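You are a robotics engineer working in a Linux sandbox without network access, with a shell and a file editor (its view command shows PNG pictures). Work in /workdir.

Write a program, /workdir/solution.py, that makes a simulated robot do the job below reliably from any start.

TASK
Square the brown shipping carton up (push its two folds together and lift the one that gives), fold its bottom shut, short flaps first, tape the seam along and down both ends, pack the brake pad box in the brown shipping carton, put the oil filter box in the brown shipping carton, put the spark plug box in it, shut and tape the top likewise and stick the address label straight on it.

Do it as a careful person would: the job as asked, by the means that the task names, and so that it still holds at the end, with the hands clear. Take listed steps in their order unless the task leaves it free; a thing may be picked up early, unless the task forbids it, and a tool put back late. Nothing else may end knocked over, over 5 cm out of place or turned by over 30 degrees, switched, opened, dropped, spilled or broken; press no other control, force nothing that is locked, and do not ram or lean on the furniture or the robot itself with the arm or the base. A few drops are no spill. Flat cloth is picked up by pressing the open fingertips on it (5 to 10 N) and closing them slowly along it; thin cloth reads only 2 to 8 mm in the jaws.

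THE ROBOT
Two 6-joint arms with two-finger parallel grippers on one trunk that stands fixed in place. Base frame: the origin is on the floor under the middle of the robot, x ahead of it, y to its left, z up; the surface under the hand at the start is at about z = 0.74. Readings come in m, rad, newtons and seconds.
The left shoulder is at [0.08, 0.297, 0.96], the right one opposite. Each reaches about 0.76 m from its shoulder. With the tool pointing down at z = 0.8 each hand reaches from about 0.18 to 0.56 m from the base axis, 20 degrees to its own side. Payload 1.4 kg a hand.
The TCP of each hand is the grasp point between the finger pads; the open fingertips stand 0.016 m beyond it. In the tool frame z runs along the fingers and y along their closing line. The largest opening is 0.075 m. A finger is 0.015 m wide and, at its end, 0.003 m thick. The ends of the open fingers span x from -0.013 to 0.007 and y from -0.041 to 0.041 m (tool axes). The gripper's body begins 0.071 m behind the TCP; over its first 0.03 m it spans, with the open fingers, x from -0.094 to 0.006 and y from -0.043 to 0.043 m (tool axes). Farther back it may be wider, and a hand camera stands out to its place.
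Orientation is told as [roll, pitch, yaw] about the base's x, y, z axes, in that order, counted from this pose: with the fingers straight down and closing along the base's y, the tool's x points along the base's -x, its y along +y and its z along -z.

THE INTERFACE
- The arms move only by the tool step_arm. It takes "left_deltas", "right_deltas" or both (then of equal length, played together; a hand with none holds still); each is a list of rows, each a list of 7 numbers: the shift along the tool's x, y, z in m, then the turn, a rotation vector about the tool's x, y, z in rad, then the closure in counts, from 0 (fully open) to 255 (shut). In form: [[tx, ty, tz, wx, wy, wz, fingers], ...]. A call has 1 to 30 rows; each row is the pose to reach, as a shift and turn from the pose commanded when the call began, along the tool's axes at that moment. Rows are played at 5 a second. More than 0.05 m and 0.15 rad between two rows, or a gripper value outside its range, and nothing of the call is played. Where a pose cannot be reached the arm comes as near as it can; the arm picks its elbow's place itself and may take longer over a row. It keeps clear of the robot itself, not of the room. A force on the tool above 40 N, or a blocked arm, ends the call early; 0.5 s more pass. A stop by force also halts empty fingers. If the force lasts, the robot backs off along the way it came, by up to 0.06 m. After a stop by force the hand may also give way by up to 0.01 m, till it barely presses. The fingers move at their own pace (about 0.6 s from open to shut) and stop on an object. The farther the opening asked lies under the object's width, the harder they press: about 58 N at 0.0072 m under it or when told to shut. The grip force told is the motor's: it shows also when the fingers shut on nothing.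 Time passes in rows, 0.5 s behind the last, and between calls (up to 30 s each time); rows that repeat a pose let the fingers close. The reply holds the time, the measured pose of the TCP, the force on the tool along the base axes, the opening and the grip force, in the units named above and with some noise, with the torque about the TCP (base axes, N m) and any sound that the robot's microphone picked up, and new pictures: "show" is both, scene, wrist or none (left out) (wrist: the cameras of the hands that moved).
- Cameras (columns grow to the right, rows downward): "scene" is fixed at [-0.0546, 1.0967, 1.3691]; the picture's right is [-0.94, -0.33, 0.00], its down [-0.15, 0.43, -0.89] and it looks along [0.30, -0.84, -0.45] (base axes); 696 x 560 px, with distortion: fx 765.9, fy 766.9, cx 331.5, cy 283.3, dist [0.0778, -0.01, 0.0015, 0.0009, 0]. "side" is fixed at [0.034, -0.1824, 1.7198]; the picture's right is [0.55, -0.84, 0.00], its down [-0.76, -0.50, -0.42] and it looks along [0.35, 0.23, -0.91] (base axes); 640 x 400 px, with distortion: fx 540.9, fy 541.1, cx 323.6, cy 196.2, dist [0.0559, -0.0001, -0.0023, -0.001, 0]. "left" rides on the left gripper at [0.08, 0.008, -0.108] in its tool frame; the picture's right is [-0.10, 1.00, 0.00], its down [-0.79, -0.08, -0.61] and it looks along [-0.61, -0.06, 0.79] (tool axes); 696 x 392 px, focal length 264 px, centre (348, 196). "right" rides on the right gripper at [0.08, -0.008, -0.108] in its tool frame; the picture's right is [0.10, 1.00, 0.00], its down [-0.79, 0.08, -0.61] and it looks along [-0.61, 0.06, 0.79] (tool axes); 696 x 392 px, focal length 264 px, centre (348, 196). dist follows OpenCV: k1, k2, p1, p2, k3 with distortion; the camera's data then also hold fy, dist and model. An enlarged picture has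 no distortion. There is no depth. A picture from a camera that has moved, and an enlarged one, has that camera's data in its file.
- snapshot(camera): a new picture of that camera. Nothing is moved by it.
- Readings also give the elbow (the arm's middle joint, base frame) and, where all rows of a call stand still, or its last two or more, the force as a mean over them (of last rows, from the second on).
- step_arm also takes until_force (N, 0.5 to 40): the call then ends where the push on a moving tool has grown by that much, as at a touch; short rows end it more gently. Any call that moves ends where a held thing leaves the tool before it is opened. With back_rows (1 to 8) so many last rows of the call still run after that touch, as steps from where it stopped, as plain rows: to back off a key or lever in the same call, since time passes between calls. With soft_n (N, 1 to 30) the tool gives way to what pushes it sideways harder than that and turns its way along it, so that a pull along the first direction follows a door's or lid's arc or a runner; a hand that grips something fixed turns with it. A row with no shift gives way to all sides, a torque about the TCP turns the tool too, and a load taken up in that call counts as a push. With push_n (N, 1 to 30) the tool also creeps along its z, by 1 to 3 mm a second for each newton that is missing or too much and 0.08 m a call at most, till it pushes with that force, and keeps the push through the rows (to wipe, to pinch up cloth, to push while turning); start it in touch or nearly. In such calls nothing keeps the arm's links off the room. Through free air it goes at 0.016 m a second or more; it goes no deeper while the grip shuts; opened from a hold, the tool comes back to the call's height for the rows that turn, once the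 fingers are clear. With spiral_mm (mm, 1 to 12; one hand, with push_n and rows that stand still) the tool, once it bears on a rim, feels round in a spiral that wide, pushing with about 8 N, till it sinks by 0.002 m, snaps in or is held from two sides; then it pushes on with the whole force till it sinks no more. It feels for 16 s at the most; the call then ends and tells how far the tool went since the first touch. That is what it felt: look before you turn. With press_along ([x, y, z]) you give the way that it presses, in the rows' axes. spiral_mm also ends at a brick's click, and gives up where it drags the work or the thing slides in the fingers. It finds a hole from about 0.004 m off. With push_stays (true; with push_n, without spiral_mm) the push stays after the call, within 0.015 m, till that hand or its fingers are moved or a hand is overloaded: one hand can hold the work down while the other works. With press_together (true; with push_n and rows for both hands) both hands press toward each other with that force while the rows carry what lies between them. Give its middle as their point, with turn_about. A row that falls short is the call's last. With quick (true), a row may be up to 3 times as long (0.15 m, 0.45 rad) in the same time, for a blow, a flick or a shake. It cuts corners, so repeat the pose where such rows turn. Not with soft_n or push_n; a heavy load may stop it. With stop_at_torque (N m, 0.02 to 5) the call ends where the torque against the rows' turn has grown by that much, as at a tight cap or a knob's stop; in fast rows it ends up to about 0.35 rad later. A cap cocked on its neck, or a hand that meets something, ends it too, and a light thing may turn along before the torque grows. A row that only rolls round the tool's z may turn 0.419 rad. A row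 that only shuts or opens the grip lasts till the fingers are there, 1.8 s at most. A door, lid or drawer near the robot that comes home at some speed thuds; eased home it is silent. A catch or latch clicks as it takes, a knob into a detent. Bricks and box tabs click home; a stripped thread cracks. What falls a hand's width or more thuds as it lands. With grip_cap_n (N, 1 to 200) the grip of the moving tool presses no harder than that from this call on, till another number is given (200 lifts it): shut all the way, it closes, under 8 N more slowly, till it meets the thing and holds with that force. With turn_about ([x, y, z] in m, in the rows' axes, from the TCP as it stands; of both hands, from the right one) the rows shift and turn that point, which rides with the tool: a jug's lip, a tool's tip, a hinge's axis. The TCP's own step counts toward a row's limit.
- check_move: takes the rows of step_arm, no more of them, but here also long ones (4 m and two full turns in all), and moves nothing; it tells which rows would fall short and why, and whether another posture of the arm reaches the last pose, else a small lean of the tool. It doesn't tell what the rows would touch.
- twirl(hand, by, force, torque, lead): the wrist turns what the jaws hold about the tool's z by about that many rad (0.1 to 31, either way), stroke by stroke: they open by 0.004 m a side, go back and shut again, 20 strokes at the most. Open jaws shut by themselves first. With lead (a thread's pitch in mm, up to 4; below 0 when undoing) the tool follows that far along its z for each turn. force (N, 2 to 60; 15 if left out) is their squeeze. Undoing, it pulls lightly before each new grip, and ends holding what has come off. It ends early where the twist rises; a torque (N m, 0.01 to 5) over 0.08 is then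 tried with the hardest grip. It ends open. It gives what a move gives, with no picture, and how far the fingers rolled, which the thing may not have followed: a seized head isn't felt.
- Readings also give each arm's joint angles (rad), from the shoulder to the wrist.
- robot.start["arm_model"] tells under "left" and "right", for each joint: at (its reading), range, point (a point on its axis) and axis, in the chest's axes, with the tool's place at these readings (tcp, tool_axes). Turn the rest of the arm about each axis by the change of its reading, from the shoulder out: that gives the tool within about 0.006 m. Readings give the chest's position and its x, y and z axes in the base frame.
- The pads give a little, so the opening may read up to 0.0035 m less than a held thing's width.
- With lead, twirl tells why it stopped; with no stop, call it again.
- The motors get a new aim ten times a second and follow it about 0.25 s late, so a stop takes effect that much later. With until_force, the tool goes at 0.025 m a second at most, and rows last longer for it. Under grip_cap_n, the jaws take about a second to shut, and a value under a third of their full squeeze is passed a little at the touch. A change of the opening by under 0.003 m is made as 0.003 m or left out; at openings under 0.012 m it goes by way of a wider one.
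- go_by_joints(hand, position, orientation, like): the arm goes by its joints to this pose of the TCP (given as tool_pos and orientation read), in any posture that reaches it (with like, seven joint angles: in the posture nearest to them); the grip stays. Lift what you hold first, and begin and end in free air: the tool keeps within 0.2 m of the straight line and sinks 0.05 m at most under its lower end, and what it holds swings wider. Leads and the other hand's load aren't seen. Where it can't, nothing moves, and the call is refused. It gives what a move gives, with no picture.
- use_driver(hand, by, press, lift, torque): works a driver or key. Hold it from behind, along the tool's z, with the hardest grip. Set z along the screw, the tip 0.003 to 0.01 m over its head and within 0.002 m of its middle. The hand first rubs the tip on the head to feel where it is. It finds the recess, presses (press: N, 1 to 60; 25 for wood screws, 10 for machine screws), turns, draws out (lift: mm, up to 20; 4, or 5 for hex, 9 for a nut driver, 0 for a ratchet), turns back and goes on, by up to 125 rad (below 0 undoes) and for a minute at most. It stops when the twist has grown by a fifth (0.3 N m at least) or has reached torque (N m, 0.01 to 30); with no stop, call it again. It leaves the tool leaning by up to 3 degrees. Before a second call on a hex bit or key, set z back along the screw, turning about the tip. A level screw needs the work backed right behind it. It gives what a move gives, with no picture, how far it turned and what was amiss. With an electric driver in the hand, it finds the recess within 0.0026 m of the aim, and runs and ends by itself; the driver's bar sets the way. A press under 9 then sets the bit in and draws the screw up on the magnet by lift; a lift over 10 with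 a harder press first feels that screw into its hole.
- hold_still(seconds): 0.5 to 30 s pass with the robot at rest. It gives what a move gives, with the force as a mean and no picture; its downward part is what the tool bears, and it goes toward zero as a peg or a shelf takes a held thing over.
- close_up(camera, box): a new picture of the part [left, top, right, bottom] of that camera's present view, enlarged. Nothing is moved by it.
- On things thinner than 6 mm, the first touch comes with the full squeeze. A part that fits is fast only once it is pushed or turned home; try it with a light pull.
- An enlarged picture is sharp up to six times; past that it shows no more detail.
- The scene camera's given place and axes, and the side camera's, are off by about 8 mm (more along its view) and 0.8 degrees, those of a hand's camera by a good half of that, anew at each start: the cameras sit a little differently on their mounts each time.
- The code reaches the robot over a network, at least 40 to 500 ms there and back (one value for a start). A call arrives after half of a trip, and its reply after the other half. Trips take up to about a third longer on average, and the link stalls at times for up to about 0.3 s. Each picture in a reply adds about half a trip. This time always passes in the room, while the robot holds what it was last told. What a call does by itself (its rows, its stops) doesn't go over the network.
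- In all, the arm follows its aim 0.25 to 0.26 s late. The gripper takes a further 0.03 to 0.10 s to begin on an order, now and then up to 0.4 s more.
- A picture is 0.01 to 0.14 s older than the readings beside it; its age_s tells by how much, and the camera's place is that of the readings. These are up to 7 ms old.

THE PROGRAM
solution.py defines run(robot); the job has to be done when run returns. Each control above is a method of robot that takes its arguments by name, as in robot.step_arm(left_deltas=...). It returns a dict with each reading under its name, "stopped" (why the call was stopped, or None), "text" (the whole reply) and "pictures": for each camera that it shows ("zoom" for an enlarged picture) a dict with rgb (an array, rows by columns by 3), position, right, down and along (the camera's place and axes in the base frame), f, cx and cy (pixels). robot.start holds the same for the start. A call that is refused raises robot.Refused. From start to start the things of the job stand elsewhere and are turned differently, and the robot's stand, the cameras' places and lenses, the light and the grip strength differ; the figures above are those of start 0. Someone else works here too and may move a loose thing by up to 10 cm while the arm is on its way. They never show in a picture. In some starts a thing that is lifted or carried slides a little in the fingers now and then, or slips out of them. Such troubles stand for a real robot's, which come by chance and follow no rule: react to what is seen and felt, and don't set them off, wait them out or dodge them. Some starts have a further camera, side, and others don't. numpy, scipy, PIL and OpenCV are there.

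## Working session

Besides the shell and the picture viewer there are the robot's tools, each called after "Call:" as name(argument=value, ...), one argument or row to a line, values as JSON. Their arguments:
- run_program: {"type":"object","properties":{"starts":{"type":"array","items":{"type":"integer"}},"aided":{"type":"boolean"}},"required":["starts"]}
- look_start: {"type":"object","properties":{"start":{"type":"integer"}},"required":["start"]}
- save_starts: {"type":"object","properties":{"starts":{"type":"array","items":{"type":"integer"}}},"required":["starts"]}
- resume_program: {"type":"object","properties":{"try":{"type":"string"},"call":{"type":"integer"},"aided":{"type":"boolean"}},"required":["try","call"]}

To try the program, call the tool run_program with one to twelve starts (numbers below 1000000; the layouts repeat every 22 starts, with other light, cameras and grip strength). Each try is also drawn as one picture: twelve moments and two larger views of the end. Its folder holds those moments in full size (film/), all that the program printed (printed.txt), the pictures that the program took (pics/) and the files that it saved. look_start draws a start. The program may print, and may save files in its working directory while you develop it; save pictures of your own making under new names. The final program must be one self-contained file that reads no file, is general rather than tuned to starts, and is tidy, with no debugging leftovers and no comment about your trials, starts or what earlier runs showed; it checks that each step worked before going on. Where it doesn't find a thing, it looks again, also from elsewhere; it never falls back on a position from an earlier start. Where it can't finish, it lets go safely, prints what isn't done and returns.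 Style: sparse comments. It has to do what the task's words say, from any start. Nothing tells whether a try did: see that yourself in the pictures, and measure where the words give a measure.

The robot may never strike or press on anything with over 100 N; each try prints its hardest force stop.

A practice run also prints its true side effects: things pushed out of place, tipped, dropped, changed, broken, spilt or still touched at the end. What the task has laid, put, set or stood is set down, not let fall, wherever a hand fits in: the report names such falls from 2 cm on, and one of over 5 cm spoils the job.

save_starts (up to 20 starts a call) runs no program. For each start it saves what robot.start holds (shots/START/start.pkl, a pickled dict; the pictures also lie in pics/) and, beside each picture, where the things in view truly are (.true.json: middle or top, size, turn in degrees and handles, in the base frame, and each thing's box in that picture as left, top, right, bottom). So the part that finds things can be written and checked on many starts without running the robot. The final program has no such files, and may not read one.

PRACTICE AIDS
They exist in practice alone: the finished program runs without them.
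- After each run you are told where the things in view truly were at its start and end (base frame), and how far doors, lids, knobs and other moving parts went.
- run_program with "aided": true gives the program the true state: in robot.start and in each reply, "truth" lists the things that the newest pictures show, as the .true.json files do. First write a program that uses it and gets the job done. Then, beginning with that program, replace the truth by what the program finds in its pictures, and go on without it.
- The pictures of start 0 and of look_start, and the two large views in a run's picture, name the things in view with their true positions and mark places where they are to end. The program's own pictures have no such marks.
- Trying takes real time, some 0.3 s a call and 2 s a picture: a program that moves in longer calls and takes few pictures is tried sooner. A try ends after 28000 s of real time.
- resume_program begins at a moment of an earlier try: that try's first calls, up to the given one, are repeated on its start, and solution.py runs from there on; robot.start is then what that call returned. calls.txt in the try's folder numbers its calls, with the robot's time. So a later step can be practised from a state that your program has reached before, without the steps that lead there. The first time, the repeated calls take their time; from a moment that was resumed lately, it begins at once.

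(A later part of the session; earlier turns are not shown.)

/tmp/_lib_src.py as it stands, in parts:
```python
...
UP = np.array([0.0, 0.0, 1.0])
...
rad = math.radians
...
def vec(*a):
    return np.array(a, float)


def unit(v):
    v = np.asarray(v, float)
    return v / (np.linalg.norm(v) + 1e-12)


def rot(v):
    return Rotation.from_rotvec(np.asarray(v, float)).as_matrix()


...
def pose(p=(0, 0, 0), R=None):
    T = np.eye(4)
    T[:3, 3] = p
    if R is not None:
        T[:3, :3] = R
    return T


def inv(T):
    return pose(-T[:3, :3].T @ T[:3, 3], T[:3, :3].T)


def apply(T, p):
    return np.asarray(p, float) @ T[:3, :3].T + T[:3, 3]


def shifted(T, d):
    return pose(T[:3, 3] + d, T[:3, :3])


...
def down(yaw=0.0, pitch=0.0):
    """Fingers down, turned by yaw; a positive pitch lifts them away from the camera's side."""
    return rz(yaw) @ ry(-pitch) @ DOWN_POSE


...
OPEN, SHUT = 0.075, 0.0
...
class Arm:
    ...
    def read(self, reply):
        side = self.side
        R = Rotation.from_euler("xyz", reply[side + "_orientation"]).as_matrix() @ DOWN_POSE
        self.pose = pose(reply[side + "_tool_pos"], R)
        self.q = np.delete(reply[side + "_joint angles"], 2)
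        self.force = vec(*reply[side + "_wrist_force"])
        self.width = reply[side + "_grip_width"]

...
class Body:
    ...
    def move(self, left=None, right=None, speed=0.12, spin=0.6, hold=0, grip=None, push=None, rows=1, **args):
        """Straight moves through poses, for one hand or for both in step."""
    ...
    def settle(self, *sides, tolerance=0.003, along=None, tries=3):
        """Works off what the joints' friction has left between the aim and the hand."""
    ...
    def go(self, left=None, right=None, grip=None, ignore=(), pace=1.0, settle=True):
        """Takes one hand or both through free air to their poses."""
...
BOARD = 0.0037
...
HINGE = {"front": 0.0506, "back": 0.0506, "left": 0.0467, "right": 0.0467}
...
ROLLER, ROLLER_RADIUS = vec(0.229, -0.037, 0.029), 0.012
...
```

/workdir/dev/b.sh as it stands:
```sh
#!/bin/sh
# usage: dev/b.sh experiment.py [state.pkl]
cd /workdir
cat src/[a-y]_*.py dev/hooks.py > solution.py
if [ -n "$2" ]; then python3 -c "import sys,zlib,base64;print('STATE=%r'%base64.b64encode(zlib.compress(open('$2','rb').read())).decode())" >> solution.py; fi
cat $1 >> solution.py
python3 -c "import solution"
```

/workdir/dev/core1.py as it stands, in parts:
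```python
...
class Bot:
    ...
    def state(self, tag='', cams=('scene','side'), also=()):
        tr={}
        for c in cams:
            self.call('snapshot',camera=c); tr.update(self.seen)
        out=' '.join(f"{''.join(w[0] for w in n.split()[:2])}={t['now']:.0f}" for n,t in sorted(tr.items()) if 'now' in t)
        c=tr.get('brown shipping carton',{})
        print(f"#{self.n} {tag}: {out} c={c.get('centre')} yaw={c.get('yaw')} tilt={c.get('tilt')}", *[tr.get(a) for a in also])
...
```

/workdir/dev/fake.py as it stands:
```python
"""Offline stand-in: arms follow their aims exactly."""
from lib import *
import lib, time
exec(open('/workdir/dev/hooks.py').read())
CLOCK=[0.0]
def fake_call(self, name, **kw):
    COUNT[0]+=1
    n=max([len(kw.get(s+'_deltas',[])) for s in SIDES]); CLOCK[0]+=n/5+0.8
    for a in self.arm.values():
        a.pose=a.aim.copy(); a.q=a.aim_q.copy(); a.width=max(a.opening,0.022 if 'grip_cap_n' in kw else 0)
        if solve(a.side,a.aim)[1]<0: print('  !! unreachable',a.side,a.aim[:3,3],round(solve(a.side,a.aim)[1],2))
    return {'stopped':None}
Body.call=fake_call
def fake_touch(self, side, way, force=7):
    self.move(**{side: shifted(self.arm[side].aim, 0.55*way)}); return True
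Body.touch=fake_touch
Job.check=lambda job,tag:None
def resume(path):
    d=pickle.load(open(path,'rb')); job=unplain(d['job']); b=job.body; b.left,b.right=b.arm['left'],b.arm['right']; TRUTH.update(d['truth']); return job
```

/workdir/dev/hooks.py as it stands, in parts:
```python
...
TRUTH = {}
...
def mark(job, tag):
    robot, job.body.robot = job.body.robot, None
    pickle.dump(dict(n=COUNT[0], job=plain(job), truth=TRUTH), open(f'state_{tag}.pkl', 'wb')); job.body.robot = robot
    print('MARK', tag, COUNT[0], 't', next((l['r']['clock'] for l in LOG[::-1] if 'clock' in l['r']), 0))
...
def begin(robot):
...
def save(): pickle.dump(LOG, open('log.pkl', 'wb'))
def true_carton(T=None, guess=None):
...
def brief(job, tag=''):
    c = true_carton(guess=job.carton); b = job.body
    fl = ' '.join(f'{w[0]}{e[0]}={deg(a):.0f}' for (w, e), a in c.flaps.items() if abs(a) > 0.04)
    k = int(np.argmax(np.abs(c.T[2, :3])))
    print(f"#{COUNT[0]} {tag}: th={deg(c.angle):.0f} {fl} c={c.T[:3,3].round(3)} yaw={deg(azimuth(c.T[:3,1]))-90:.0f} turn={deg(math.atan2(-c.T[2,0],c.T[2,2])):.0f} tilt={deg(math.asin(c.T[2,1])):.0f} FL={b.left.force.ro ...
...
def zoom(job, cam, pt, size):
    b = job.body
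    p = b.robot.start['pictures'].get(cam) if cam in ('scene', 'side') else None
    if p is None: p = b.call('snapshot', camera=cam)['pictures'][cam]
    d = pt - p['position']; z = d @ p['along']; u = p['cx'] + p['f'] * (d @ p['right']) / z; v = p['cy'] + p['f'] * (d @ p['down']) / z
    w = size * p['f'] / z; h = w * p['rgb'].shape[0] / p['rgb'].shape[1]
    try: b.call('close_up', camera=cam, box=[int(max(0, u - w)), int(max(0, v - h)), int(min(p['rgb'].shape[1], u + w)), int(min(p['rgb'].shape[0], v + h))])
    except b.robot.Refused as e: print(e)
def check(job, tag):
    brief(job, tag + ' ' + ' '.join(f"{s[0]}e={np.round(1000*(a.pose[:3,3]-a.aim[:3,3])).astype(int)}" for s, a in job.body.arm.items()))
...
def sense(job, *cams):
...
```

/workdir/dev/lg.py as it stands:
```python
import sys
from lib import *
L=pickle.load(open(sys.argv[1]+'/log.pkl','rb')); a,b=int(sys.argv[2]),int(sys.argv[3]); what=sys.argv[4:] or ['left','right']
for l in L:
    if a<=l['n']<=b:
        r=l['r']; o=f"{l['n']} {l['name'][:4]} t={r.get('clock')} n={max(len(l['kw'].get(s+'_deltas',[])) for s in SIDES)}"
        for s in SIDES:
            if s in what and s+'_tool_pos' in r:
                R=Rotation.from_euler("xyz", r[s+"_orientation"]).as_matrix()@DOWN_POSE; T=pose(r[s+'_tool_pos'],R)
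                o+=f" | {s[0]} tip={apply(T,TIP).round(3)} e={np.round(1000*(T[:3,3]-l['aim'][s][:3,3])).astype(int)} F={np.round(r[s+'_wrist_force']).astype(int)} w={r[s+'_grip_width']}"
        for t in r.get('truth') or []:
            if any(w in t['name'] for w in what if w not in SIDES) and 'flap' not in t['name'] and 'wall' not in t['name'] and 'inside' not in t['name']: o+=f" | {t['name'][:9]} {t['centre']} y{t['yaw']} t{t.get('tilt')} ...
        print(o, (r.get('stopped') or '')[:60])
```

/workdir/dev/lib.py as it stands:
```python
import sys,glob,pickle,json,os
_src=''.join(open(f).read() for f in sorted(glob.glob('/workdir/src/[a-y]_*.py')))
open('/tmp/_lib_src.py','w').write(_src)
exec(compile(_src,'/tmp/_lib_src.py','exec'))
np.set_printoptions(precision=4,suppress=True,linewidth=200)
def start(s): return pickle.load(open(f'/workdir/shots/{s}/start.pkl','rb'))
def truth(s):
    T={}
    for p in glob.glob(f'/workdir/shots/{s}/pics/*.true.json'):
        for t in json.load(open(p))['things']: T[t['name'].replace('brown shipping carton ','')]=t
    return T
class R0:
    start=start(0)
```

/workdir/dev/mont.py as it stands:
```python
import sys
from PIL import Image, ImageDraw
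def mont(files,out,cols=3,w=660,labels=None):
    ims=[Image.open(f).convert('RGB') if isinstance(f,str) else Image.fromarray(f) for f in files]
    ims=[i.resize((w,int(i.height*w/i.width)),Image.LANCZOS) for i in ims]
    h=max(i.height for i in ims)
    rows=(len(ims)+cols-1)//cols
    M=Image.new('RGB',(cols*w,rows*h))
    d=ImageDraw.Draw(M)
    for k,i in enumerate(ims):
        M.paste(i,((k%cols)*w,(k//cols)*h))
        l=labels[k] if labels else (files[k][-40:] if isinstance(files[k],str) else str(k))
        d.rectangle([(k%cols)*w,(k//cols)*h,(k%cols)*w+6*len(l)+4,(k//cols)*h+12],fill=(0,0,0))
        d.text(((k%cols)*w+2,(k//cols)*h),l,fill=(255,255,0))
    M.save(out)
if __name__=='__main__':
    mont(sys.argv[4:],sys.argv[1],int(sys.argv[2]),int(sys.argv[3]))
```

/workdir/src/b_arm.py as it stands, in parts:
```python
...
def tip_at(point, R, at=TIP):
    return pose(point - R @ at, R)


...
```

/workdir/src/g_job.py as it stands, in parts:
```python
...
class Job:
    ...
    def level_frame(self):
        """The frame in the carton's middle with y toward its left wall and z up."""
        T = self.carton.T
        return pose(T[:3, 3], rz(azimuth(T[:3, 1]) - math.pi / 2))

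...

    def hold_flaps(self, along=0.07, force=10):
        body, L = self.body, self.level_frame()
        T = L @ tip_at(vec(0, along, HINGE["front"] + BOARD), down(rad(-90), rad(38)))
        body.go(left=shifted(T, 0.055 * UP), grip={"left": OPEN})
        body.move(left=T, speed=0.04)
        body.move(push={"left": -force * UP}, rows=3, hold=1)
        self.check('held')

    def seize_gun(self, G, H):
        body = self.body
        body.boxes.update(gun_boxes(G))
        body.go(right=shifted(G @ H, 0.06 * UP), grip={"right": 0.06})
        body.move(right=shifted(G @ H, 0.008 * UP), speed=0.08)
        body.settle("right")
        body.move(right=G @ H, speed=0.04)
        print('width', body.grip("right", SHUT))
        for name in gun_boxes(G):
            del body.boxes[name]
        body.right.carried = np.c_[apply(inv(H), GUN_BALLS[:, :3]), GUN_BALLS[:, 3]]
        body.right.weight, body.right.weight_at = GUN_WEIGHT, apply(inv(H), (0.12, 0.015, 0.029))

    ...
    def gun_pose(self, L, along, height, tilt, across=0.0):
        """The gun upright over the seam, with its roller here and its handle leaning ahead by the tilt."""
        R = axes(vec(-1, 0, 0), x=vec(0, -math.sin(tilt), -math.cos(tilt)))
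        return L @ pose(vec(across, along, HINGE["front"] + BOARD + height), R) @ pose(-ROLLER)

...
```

```bash
cd /workdir; python3 - <<'E'
s=open('src/g_job.py').read()
a=s.index('    def hold_flaps'); b=s.index('    def seize_gun')
s=s[:a]+'''    def hold_flaps(self, along=0.07, force=12):
        body, L = self.body, self.level_frame()
        T = L @ tip_at(vec(0, along, HINGE["front"] + BOARD), down(rad(-90), rad(38)))
        body.go(left=shifted(T, 0.06 * UP), grip={"left": OPEN})
        body.move(left=shifted(T, 0.035 * UP), speed=0.05)
        body.move(left=T, push={"left": -10 * UP}, speed=0.04, hold=1)
        self.check('down')
        body.move(push={"left": -force * UP}, grip={"left": 0.034}, rows=3, hold=2)
        self.check('held')

'''+s[b:]
open('src/g_job.py','w').write(s)
h=open('dev/hooks.py').read()
h+='''def true_gun(guess):
    g = TRUTH['red tape gun']; h = vec(*g['handles'][0])
    a, b = unit(guess[:3, :3] @ vec(0.094, 0.0175, 0)), unit(g['centre'] - h)
    R = rot(np.cross(a, b)) @ guess[:3, :3]
    return pose(h - R @ vec(0, 0, 0.029), R)
def gun_report(job, tag):
    b = job.body; L = pose(true_carton(guess=job.carton).T[:3, 3], job.level_frame()[:3, :3]); G = b.right.pose @ inv(job.H)
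    at = lambda G: (apply(inv(L), apply(G, ROLLER)) - (0, 0, 0.0543)).round(3)
    brief(job, f"{tag} aim={at(b.right.aim @ inv(job.H))} read={at(G)} true={at(true_gun(G))}")
'''
open('dev/hooks.py','w').write(h)
E
cat > dev/x7.py <<'E'
def run(robot):
    job = begin(robot); body = job.body
    try:
        H = pose((0.03, 0, 0.024), down(math.pi, -rad(20)))
        for _ in range(3):
            job.seize_gun(job.gun, H); job.H = H
            if body.move(right=shifted(job.gun @ H, 0.12 * UP), speed=0.07, hold=1) and body.right.width > 0.015: break
            body.right.weight, body.right.carried = 0.0, np.zeros((0, 4)); sense(job, 'right')
        sense(job, 'scene'); mark(job, 'lifted')
        job.hold_flaps()
        sense(job, 'scene'); mark(job, 'held')
        L = job.level_frame()
        body.go(right=job.gun_pose(L, -0.16, -0.04, 0) @ H)
        sense(job, 'right'); gun_report(job, 'ready')
        job.H = H = inv(true_gun(body.right.pose @ inv(H))) @ body.right.pose
        body.right.push_at = apply(inv(H), ROLLER)
        body.move(right=job.gun_pose(L, -0.14, -0.04, 0) @ H); body.settle('right'); gun_report(job, 'near'); mark(job, 'ready')
        s = L[:3, 1]
        def to(u, h, phi, fs, fz, cam=None):
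            body.move(right=job.gun_pose(L, u, h, rad(phi)) @ H, push={'right': fs * s - fz * UP}, speed=0.04, hold=2, rows=2); gun_report(job, f'{u} {h}')
            if cam: zoom(job, cam, apply(L, (0, -0.11, 0.05)), 0.13)
        to(-0.121, -0.04, 0, 0, 0)
        to(-0.121, -0.04, 0, 5, 0, 'scene')
        to(-0.121, -0.02, 0, 5, 0)
        to(-0.121, 0.0, 3, 4, 0)
        to(-0.117, 0.009, 5, 3, 3, 'scene')
        to(-0.105, 0.012, 10, 1, 5)
        to(-0.06, 0.012, 15, 1, 6)
        to(-0.01, 0.012, 15, 1, 6, 'scene')
        sense(job, 'scene', 'side', 'left'); mark(job, 'half')
    finally: save()
E
sh dev/b.sh dev/x7.py runs/028_start13/state_swung.pkl
```

```text
(no output)
```

Call:
resume_program(
  try="runs/028_start13",
  call=123,
  aided=true,
)

```text
start 13: the program ran to its end; ended at 305 s after 39 calls; force stops 0; side effects: order back bottom is still touched; order front bottom is still touched; order gun is still touched; picture: runs/029_start13/film.png
truly, at the start (base frame, m): brown shipping carton middle [0.36, -0.004, 0.742], turned -79.0 degrees; brake pad box middle [0.609, 0.14, 0.754], turned 154.0 degrees; brown shipping carton inside top [0.316, -0.013, 0.818], turned -79.0 degrees; oil filter box middle [0.461, 0.182, 0.761], turned 164.0 degrees; spark plug box middle [0.383, 0.281, 0.752], turned 52.0 degrees; address label middle [0.421, -0.406, 0.815], turned -84.0 degrees; brown shipping carton back bottom flap middle [0.3, -0.168, 0.751], turned to 0.0 degrees (shut 90.0, open 0.0); brown shipping carton back wall middle [0.387, -0.152, 0.751], turned to 178.0 degrees (shut 90.0, open 0.0); brown shipping carton right bottom flap middle [0.31, -0.197, 0.744], turned to -0.0 degrees (shut 90.0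, open 0.0); brown shipping carton right wall middle [0.393, -0.181, 0.744], turned to 2.0 degrees (shut 90.0, open 0.0); brown shipping carton front bottom flap middle [0.272, -0.021, 0.742], turned to 0.0 degrees (shut 90.0, open 0.0); brown shipping carton left bottom flap middle [0.271, 0.009, 0.748], turned to 0.0 degrees (shut 90.0, open 0.0); brown shipping carton left wall middle [0.354, 0.025, 0.748], turned to 2.0 degrees (shut 90.0, open 0.0); brown shipping carton back top flap middle [0.475, -0.135, 0.751], turned to 0.0 degrees (shut 90.0, open 0.0); brown shipping carton left top flap middle [0.437, 0.041, 0.748], turned to 0.0 degrees (shut 90.0, open 0.0); brown shipping carton right top flap middle [0.477, -0.165, 0.744], turned to -0.0 degrees (shut 90.0, open 0.0)
truly, at the end (base frame, m): brown shipping carton middle [0.396, 0.017, 0.867], turned -58.0 degrees; brake pad box middle [0.609, 0.14, 0.754], turned 154.0 degrees; brown shipping carton inside top [0.461, 0.057, 0.911], turned -58.0 degrees; oil filter box middle [0.487, 0.278, 0.761], turned 163.0 degrees; spark plug box middle [0.383, 0.281, 0.752], turned 52.0 degrees; address label middle [0.421, -0.406, 0.815], turned -84.0 degrees; brown shipping carton left bottom flap middle [0.425, 0.113, 0.913], turned to 90.1 degrees (shut 90.0, open 0.0); brown shipping carton left wall middle [0.406, 0.146, 0.866], turned to 87.8 degrees (shut 90.0, open 0.0); brown shipping carton front bottom flap middle [0.428, 0.037, 0.917], turned to 90.3 degrees (shut 90.0, open 0.0); red tape gun middle [0.494, -0.042, 1.04], turned -82.0 degrees; brown shipping carton back bottom flap middle [0.497, 0.073, 0.917], turned to 90.3 degrees (shut 90.0, open 0.0); brown shipping carton back wall middle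 [0.529, 0.093, 0.866], turned to 92.3 degrees (shut 90.0, open 0.0); brown shipping carton right bottom flap middle [0.5, -0.002, 0.913], turned to 90.0 degrees (shut 90.0, open 0.0); brown shipping carton left top flap middle [0.406, 0.146, 0.781], turned to 0.0 degrees (shut 90.0, open 0.0); brown shipping carton front top flap middle [0.395, 0.016, 0.778], turned to -2.6 degrees (shut 90.0, open 0.0); brown shipping carton back top flap middle [0.526, 0.091, 0.778], turned to 5.0 degrees (shut 90.0, open 0.0)
truly, parts that move: brown shipping carton back bottom flap turns from 90 (shut) to 0 (open) degrees: 0 at the start, 0 to 90.3 on the way, 90.3 at the end; brown shipping carton back wall turns from 90 (shut) to 0 (open) degrees: 178 at the start, 92.3 to 178 on the way, 92.3 at the end; brown shipping carton right bottom flap turns from 90 (shut) to 0 (open) degrees: -0 at the start, -0 to 100.1 on the way, 90 at the end; brown shipping carton right wall turns from 90 (shut) to 0 (open) degrees: 2 at the start, 2 to 87.7 on the way, 87.5 at the end; brown shipping carton front bottom flap turns from 90 (shut) to 0 (open) degrees: 0 at the start, 0 to 90.3 on the way, 90.3 at the end; brown shipping carton left bottom flap turns from 90 (shut) to 0 (open) degrees: 0 at the start, 0 to 92.4 on the way, 90.1 at the end; brown shipping carton left wall turns from 90 (shut) to 0 (open) degrees: 2 at the start, 2 to 87.8 on the way, 87.8 at the end; brown shipping carton back top flap turns from 90 (shut) to 0 (open) degrees: 0 at the start, 0 to 5.2 on the way, 5 at the end
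 8] re=[ 0  2 -3]: th=87 fb=90 bb=87 lb=90 rb=90 c=[0.46  0.051 0.866] yaw=34 turn=90 tilt=0 FL=[-1  1 18] FR=[ 1 -1 -6]
#140 held le=[-1 -4  6] re=[ 0  2 -3]: th=88 ft=-3 fb=90 bt=5 bb=90 lb=90 rb=90 c=[0.466 0.055 0.866] yaw=34 turn=90 tilt=-0 FL=[-2  0 18] FR=[ 0  0 -7]
MARK held 141 t 277.7
#144 ready aim=[ 0.   -0.16 -0.04] read=[ 0.   -0.16 -0.04] true=[ 0.001 -0.153 -0.04 ]: th=88 ft=-3 fb=90 bt=5 bb=90 lb=90 rb=90 c=[0.466 0.055 0.866] yaw=34 turn=90 tilt=-0 FL=[-2  1 19] FR=[ 8  2 -2]
#145 near aim=[-0.   -0.14 -0.04] read=[-0.002 -0.139 -0.042] true=[-0.002 -0.142 -0.042]: th=88 ft=-3 fb=90 bt=5 bb=90 lb=90 rb=90 c=[0.466 0.055 0.866] yaw=34 turn=90 tilt=-0 FL=[-3  0 17] FR=[ 9  3 -1]
MARK ready 145 t 286.5
#146 -0.121 -0.04 aim=[-0.    -0.121 -0.04 ] read=[-0.001 -0.121 -0.041] true=[-0.002 -0.125 -0.04 ]: th=88 ft=-3 fb=90 bt=5 bb=90 lb=90 rb=90 c=[0.466 0.055 0.866] yaw=34 turn=90 tilt=-0 FL=[-2  1 18] FR=[ 8  4 -1]
#147 -0.121 -0.04 aim=[-0.    -0.121 -0.04 ] read=[-0.001 -0.109 -0.04 ] true=[-0.001 -0.117 -0.039]: th=88 ft=-3 fb=90 bt=5 bb=90 lb=90 rb=90 c=[0.466 0.055 0.866] yaw=34 turn=90 tilt=-0 FL=[-2  1 19] FR=[10 -2 -2]
  msg 150 heard: rip
#150 -0.121 -0.02 aim=[-0.    -0.121 -0.02 ] read=[-0.003 -0.108 -0.025] true=[-0.002 -0.116 -0.025]: th=88 ft=-3 fb=90 bt=5 bb=90 lb=90 rb=90 c=[0.466 0.055 0.866] yaw=34 turn=90 tilt=-0 FL=[-2  1 19] FR=[ 2 -3 -8]
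#151 -0.121 0.0 aim=[-0.    -0.121 -0.   ] read=[-0.002 -0.109 -0.005] true=[-0.003 -0.116 -0.005]: th=88 ft=-3 fb=90 bt=5 bb=90 lb=90 rb=90 c=[0.466 0.055 0.866] yaw=34 turn=90 tilt=-0 FL=[-3  0 19] FR=[ 2 -3 -8]
#152 -0.117 0.009 aim=[-0.    -0.117  0.009] read=[-0.021 -0.109 -0.015] true=[-0.021 -0.117 -0.015]: th=88 ft=-3 fb=90 bt=5 bb=90 lb=90 rb=90 c=[0.466 0.055 0.866] yaw=34 turn=90 tilt=-0 FL=[-4  0 19] FR=[ 1 -3 -9]
#155 -0.105 0.012 aim=[-0.    -0.105  0.012] read=[-0.035 -0.109 -0.025] true=[-0.036 -0.115 -0.024]: th=88 ft=-3 fb=90 bt=5 bb=90 lb=90 rb=90 c=[0.466 0.055 0.866] yaw=34 turn=90 tilt=-0 FL=[-3  1 18] FR=[ 7  2 -2]
#156 -0.06 0.012 aim=[-0.    -0.06   0.012] read=[-0.044 -0.105 -0.028] true=[-0.043 -0.113 -0.025]: th=88 ft=-3 fb=90 bt=5 bb=90 lb=90 rb=90 c=[0.466 0.055 0.866] yaw=34 turn=90 tilt=-0 FL=[-2  1 19] FR=[ -2 -10  -8]
#157 -0.01 0.012 aim=[ 0.003 -0.012  0.012] read=[-0.055 -0.101 -0.027] true=[-0.055 -0.11  -0.024]: th=88 ft=-3 fb=90 bt=5 bb=90 lb=90 rb=90 c=[0.463 0.055 0.867] yaw=32 turn=90 tilt=-0 FL=[-4  2 20] FR=[  0 -14  -8]
MARK half 162 t 303.4
```

```bash
cd /workdir; ls runs/029_start13/pics | grep png | tr '\n' ' '; cd runs/029_start13/pics; python3 /workdir/dev/mont.py /workdir/tmp/m.png 3 500 $(ls *zoom.png) $(ls *side.png | tail -1) $(ls *left.png | tail -1) ../film/11*
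```

```text
157_right.png 171_scene.png 177_scene.png 180_right.png 184_scene.png 185_zoom.png 189_scene.png 190_zoom.png 194_scene.png 195_zoom.png 196_scene.png 197_side.png 198_left.png 
```

View /workdir/tmp/m.png

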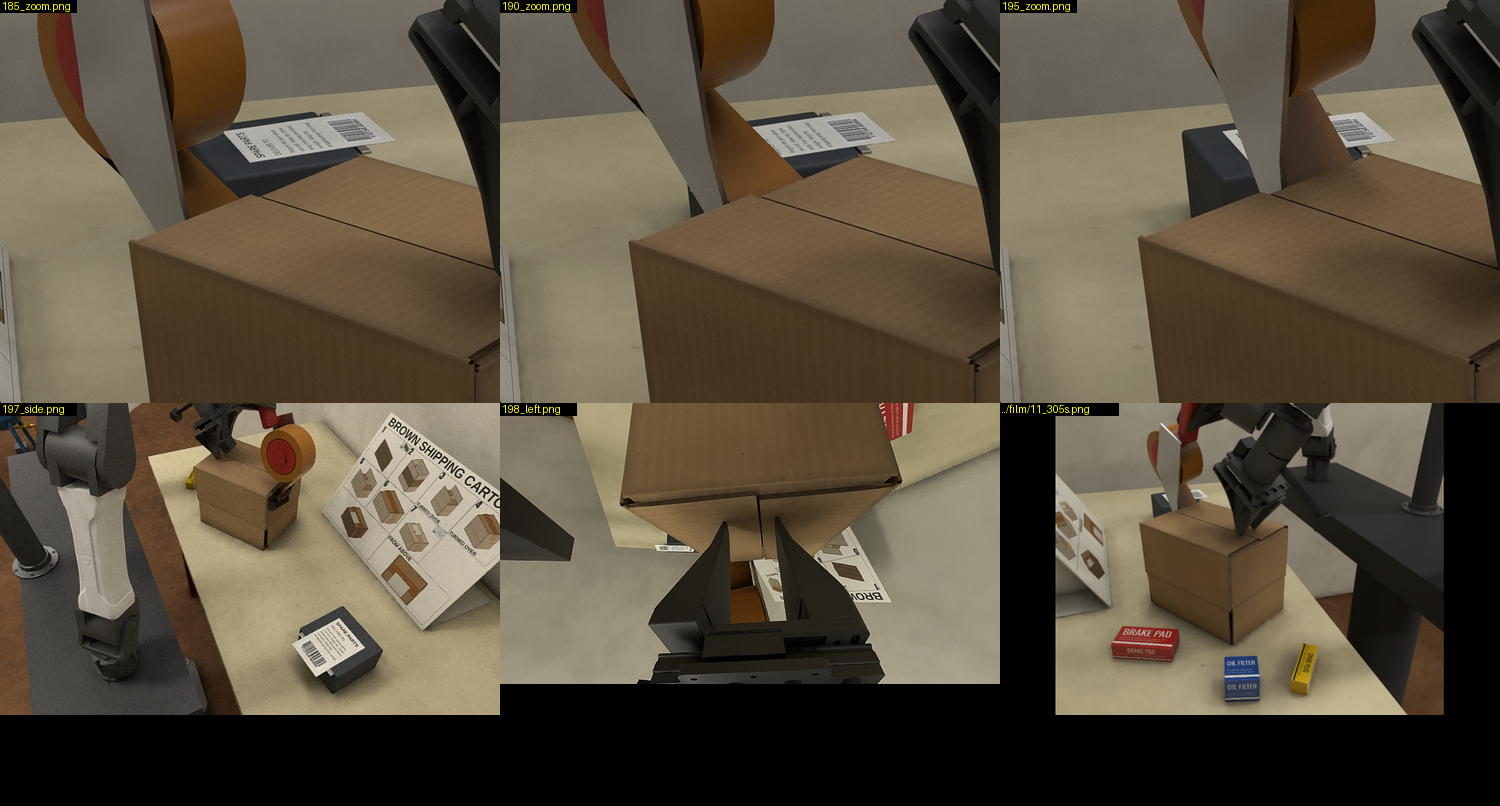

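```bash
cd /workdir
cat > dev/x8.py <<'E'
def run(robot):
    job = begin(robot); body = job.body
    try:
        L = job.level_frame(); H = job.H; s = L[:3, 1]; off = np.zeros(3)
        def to(u, h, phi, fs, fz, cam=None, fix=(1, 0, 0)):
            want = vec(0, u, h); p = want + off
            body.move(right=job.gun_pose(L, p[1], p[2], rad(phi), p[0]) @ H, push={'right': fs * s - fz * UP}, speed=0.04, hold=1, rows=2); gun_report(job, f'{u} {h}')
            now = apply(inv(L) @ body.right.pose @ inv(H), ROLLER) - (0, 0, 0.0543)
            off[0] -= 0.7 * now[0]
            if cam: zoom(job, cam, apply(L, (0, u, 0.05)), 0.13)
        to(-0.117, -0.045, 0, 0, 0)
        to(-0.114, -0.045, 0, 4, 0)
        to(-0.114, -0.02, 0, 4, -1)
        to(-0.114, 0.005, 3, 3, -1)
        to(-0.112, 0.018, 5, 2, -0.5)
        to(-0.098, 0.016, 10, 1, 0, 'side')
        to(-0.095, 0.012, 12, 1, 4)
        to(-0.07, 0.012, 15, 1, 4)
        to(-0.04, 0.012, 15, 1, 4)
        to(-0.01, 0.012, 15, 1, 4, 'scene')
        sense(job, 'side'); job.off = off; mark(job, 'half')
        body.move(left=shifted(body.left.aim, 0.03 * UP), push={'left': np.zeros(3)}, speed=0.06); job.check('left up')
        body.move(left=shifted(body.left.aim, 0.06 * UP + 0.06 * s + 0.04 * L[:3, 0]))
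        body.go(left=pose((0.4, 0.42, 1.0), down(0.2, 0.5)))
        job.check('left away'); zoom(job, 'scene', apply(L, (0, 0, 0.05)), 0.16); mark(job, 'alone')
        for u, phi in ((0.02, 22), (0.05, 30), (0.08, 38), (0.10, 44)): to(u, 0.012, phi, 1, 4)
        zoom(job, 'scene', apply(L, (0, 0, 0.05)), 0.16); mark(job, 'end')
        to(0.108, 0.012, 45, 1, 1)
        to(0.125, 0.006, 45, 0.5, 0)
        to(0.125, -0.015, 45, 0, 0.5)
        to(0.122, -0.035, 45, -0.5, 1)
        to(0.122, -0.05, 45, -0.5, 1, 'scene')
        mark(job, 'down')
        for phi in (35, 25, 15, 5): to(0.122 + 0.0269 * max(0, math.sin(rad(32 - phi))), -0.05, phi, -0.5, 1)
        zoom(job, 'scene', apply(L, (0, 0.1, 0.03)), 0.16)
        to(0.17, -0.05, 5, 0, 0, 'scene')
    finally: save()
E
sh dev/b.sh dev/x8.py runs/029_start13/state_ready.pkl
```

```text
(no output)
```

Call:
resume_program(
  try="runs/029_start13",
  call=145,
  aided=true,
)

```text
start 13: the program ran to its end; ended at 339 s after 42 calls; force stops 0; side effects: order gun is still touched; picture: runs/030_start13/film.png
truly, at the start (base frame, m): brown shipping carton middle [0.36, -0.004, 0.742], turned -79.0 degrees; brake pad box middle [0.609, 0.14, 0.754], turned 154.0 degrees; brown shipping carton inside top [0.316, -0.013, 0.818], turned -79.0 degrees; oil filter box middle [0.461, 0.182, 0.761], turned 164.0 degrees; spark plug box middle [0.383, 0.281, 0.752], turned 52.0 degrees; address label middle [0.421, -0.406, 0.815], turned -84.0 degrees; brown shipping carton back bottom flap middle [0.3, -0.168, 0.751], turned to 0.0 degrees (shut 90.0, open 0.0); brown shipping carton back wall middle [0.387, -0.152, 0.751], turned to 178.0 degrees (shut 90.0, open 0.0); brown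 shipping carton right bottom flap middle [0.31, -0.197, 0.744], turned to -0.0 degrees (shut 90.0, open 0.0); brown shipping carton right wall middle [0.393, -0.181, 0.744], turned to 2.0 degrees (shut 90.0, open 0.0); brown shipping carton front bottom flap middle [0.272, -0.021, 0.742], turned to 0.0 degrees (shut 90.0, open 0.0); brown shipping carton left bottom flap middle [0.271, 0.009, 0.748], turned to 0.0 degrees (shut 90.0, open 0.0); brown shipping carton left wall middle [0.354, 0.025, 0.748], turned to 2.0 degrees (shut 90.0, open 0.0); brown shipping carton back top flap middle [0.475, -0.135, 0.751], turned to 0.0 degrees (shut 90.0, open 0.0); brown shipping carton left top flap middle [0.437, 0.041, 0.748], turned to 0.0 degrees (shut 90.0, open 0.0); brown shipping carton right top flap middle [0.477, -0.165, 0.744], turned to -0.0 degrees (shut 90.0, open 0.0)
truly, at the end (base frame, m): brown shipping carton middle [0.365, 0.011, 0.866], turned -61.0 degrees; brake pad box middle [0.609, 0.14, 0.754], turned 154.0 degrees; brown shipping carton inside top [0.433, 0.048, 0.911], turned -61.0 degrees; oil filter box middle [0.487, 0.278, 0.761], turned 163.0 degrees; spark plug box middle [0.383, 0.281, 0.752], turned 52.0 degrees; address label middle [0.421, -0.406, 0.815], turned -84.0 degrees; red tape gun middle [0.44, 0.177, 1.045], turned 38.0 degrees; brown shipping carton left bottom flap middle [0.4, 0.105, 0.914], turned to 89.3 degrees (shut 90.0, open 0.0); brown shipping carton back bottom flap middle [0.476, 0.064, 0.94], turned to 53.2 degrees (shut 90.0, open 0.0); brown shipping carton front bottom flap middle [0.392, 0.026, 0.94], turned to 53.1 degrees (shut 90.0, open 0.0); brown shipping carton left wall middle [0.383, 0.139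, 0.866], turned to 87.4 degrees (shut 90.0, open 0.0); brown shipping carton right bottom flap middle [0.469, -0.014, 0.914], turned to 89.0 degrees (shut 90.0, open 0.0); brown shipping carton back wall middle [0.503, 0.079, 0.866], turned to 92.6 degrees (shut 90.0, open 0.0); brown shipping carton left top flap middle [0.383, 0.139, 0.782], turned to 0.0 degrees (shut 90.0, open 0.0); brown shipping carton right wall middle [0.486, -0.049, 0.866], turned to 87.4 degrees (shut 90.0, open 0.0); brown shipping carton back top flap middle [0.503, 0.079, 0.778], turned to 0.1 degrees (shut 90.0, open 0.0)
truly, parts that move: brown shipping carton back bottom flap turns from 90 (shut) to 0 (open) degrees: 0 at the start, 0 to 90.3 on the way, 53.2 at the end; brown shipping carton back wall turns from 90 (shut) to 0 (open) degrees: 178 at the start, 91.4 to 178 on the way, 92.6 at the end; brown shipping carton right bottom flap turns from 90 (shut) to 0 (open) degrees: -0 at the start, -0 to 90.1 on the way, 89 at the end; brown shipping carton right wall turns from 90 (shut) to 0 (open) degrees: 2 at the start, 2 to 88.6 on the way, 87.4 at the end; brown shipping carton front bottom flap turns from 90 (shut) to 0 (open) degrees: 0 at the start, 0 to 90.3 on the way, 53.1 at the end; brown shipping carton left bottom flap turns from 90 (shut) to 0 (open) degrees: 0 at the start, 0 to 90.1 on the way, 89.3 at the end; brown shipping carton left wall turns from 90 (shut) to 0 (open) degrees: 2 at the start, 2 to 88.6 on the way, 87.4 at the end; brown shipping carton back top flap turns from 90 (shut) to 0 (open) degrees: 0 at the start, 0 to 5.5 on the way, 0.1 at the end
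n=90 tilt=-0 FL=[6 1 3] FR=[ -3 -12  -8]
MARK end 171 t 320.9
  msg 172 right hand out of reach, approached as far as the arm can: row 2 (row 2: the arm would meet the other arm; short by 0.009 m and 0.017 rad)
#172 0.108 0.012 aim=[0.031 0.1   0.012] read=[ 0.037  0.115 -0.008] true=[ 0.128  0.129 -0.001]: th=87 fb=53 bb=53 lb=89 rb=89 c=[0.438 0.046 0.867] yaw=27 turn=90 tilt=-0 FL=[5 2 3] FR=[ 2  4 -2]
  msg 173 right hand out of reach, approached as far as the arm can: row 1 (row 1: the arm would meet the other arm; short by 0.005 m and 0.017 rad)
#173 0.125 0.006 aim=[0.026 0.117 0.006] read=[ 0.035  0.114 -0.008] true=[ 0.128  0.128 -0.002]: th=87 fb=53 bb=53 lb=89 rb=89 c=[0.438 0.046 0.867] yaw=27 turn=90 tilt=-0 FL=[5 0 2] FR=[-1 -8 -6]
  msg 174 the right forearm leant on something, up to 5 N
#174 0.125 -0.015 aim=[ 0.021  0.117 -0.015] read=[0.042 0.116 0.009] true=[0.133 0.128 0.023]: th=87 fb=53 bb=53 lb=89 rb=89 c=[0.438 0.046 0.867] yaw=27 turn=90 tilt=-0 FL=[5 2 2] FR=[ 2  6 -2]
#175 0.122 -0.035 aim=[ 0.012  0.114 -0.035] read=[ 0.032  0.111 -0.024] true=[ 0.122  0.123 -0.013]: th=87 fb=53 bb=53 lb=89 rb=89 c=[0.438 0.046 0.867] yaw=27 turn=90 tilt=-0 FL=[4 1 3] FR=[ 2  8 -4]
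#176 0.122 -0.05 aim=[ 0.009  0.114 -0.05 ] read=[ 0.032  0.113 -0.034] true=[ 0.122  0.125 -0.022]: th=87 fb=53 bb=53 lb=89 rb=89 c=[0.438 0.046 0.867] yaw=27 turn=90 tilt=-0 FL=[4 2 2] FR=[ 3 11 -1]
MARK down 178 t 328.1
#179 0.122 -0.05 aim=[ 0.007  0.114 -0.05 ] read=[ 0.027  0.11  -0.034] true=[ 0.116  0.121 -0.021]: th=87 fb=53 bt=5 bb=53 lb=89 rb=89 c=[0.438 0.046 0.866] yaw=27 turn=90 tilt=-0 FL=[5 1 3] FR=[ 2 10 -2]
#180 0.12527828533759847 -0.05 aim=[ 0.008  0.117 -0.05 ] read=[ 0.025  0.113 -0.038] true=[ 0.112  0.121 -0.025]: th=87 fb=53 bt=5 bb=53 lb=89 rb=89 c=[0.438 0.046 0.866] yaw=27 turn=90 tilt=0 FL=[5 2 3] FR=[ 3 10 -1]
#181 0.1298647988570416 -0.05 aim=[ 0.011  0.122 -0.05 ] read=[ 0.03   0.118 -0.036] true=[ 0.119  0.123 -0.021]: th=87 ft=-3 fb=53 bb=53 lb=89 rb=89 c=[0.438 0.046 0.866] yaw=27 turn=90 tilt=0 FL=[6 2 2] FR=[ 3  6 -2]
#182 0.1342123444429938 -0.05 aim=[ 0.014  0.125 -0.05 ] read=[ 0.027  0.119 -0.041] true=[ 0.116  0.12  -0.028]: th=87 ft=-3 fb=53 bb=53 lb=89 rb=89 c=[0.434 0.045 0.866] yaw=29 turn=90 tilt=0 FL=[4 1 2] FR=[ 4  7 -2]
#185 0.17 -0.05 aim=[ 0.017  0.161 -0.05 ] read=[ 0.038  0.167 -0.017] true=[0.126 0.165 0.   ]: th=87 ft=-3 fb=53 bb=53 lb=89 rb=89 c=[0.434 0.045 0.866] yaw=29 turn=90 tilt=0 FL=[5 1 3] FR=[-3 -7 -8]
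```

```bash
cd /workdir && wc -l src/*.py dev/*.py && ls runs | tail -8 && ls runs/030_start13 runs/030_start13/pics runs/030_start13/film
```

```text
   105 src/a_geom.py
   181 src/b_arm.py
   224 src/c_motion.py
    64 src/d_things.py
   305 src/g_job.py
    96 dev/core0.py
   179 dev/core1.py
    31 dev/dv.py
    25 dev/e1.py
    34 dev/e10.py
    45 dev/e2.py
    28 dev/e3.py
    16 dev/e4.py
    16 dev/e5.py
    29 dev/e6.py
    45 dev/e7.py
    30 dev/e8.py
    24 dev/e9.py
    18 dev/f1.py
    11 dev/f2.py
    24 dev/f3.py
     8 dev/f4.py
    23 dev/f5.py
    19 dev/fake.py
    29 dev/g1.py
    11 dev/g2.py
    18 dev/g3.py
    14 dev/g4.py
    19 dev/g5.py
    20 dev/g6.py
    11 dev/g7.py
   104 dev/hooks.py
    24 dev/k0.py
    19 dev/k1.py
   154 dev/kin.py
    13 dev/lg.py
    13 dev/lib.py
    17 dev/mont.py
    37 dev/shape.py
    15 dev/t1.py
    10 dev/x1.py
    31 dev/x2.py
    16 dev/x3.py
    14 dev/x4.py
    23 dev/x5.py
    23 dev/x6.py
    31 dev/x7.py
    37 dev/x8.py
  2283 total
023_start13
024_start13
025_start13
026_start13
027_start13
028_start13
029_start13
030_start13
runs/030_start13:
calls.txt
film
film.png
log.pkl
pics
printed.txt
solution.py
state_alone.pkl
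state_down.pkl
state_end.pkl
state_half.pkl

runs/030_start13/film:
00_244s.png
01_257s.png
02_272s.png
03_287s.png
04_302s.png
05_304s.png
06_311s.png
07_321s.png
08_328s.png
09_336s.png
10_339s.png
11_339s.png

runs/030_start13/pics:
191_side.json
191_side.png
192_zoom.json
192_zoom.png
198_scene.json
198_scene.png
199_zoom.json
199_zoom.png
200_side.json
200_side.png
204_scene.json
204_scene.png
205_zoom.json
205_zoom.png
210_scene.json
210_scene.png
211_zoom.json
211_zoom.png
217_scene.json
217_scene.png
218_zoom.json
218_zoom.png
223_scene.json
223_scene.png
224_zoom.json
224_zoom.png
226_scene.json
226_scene.png
227_zoom.json
227_zoom.png
```

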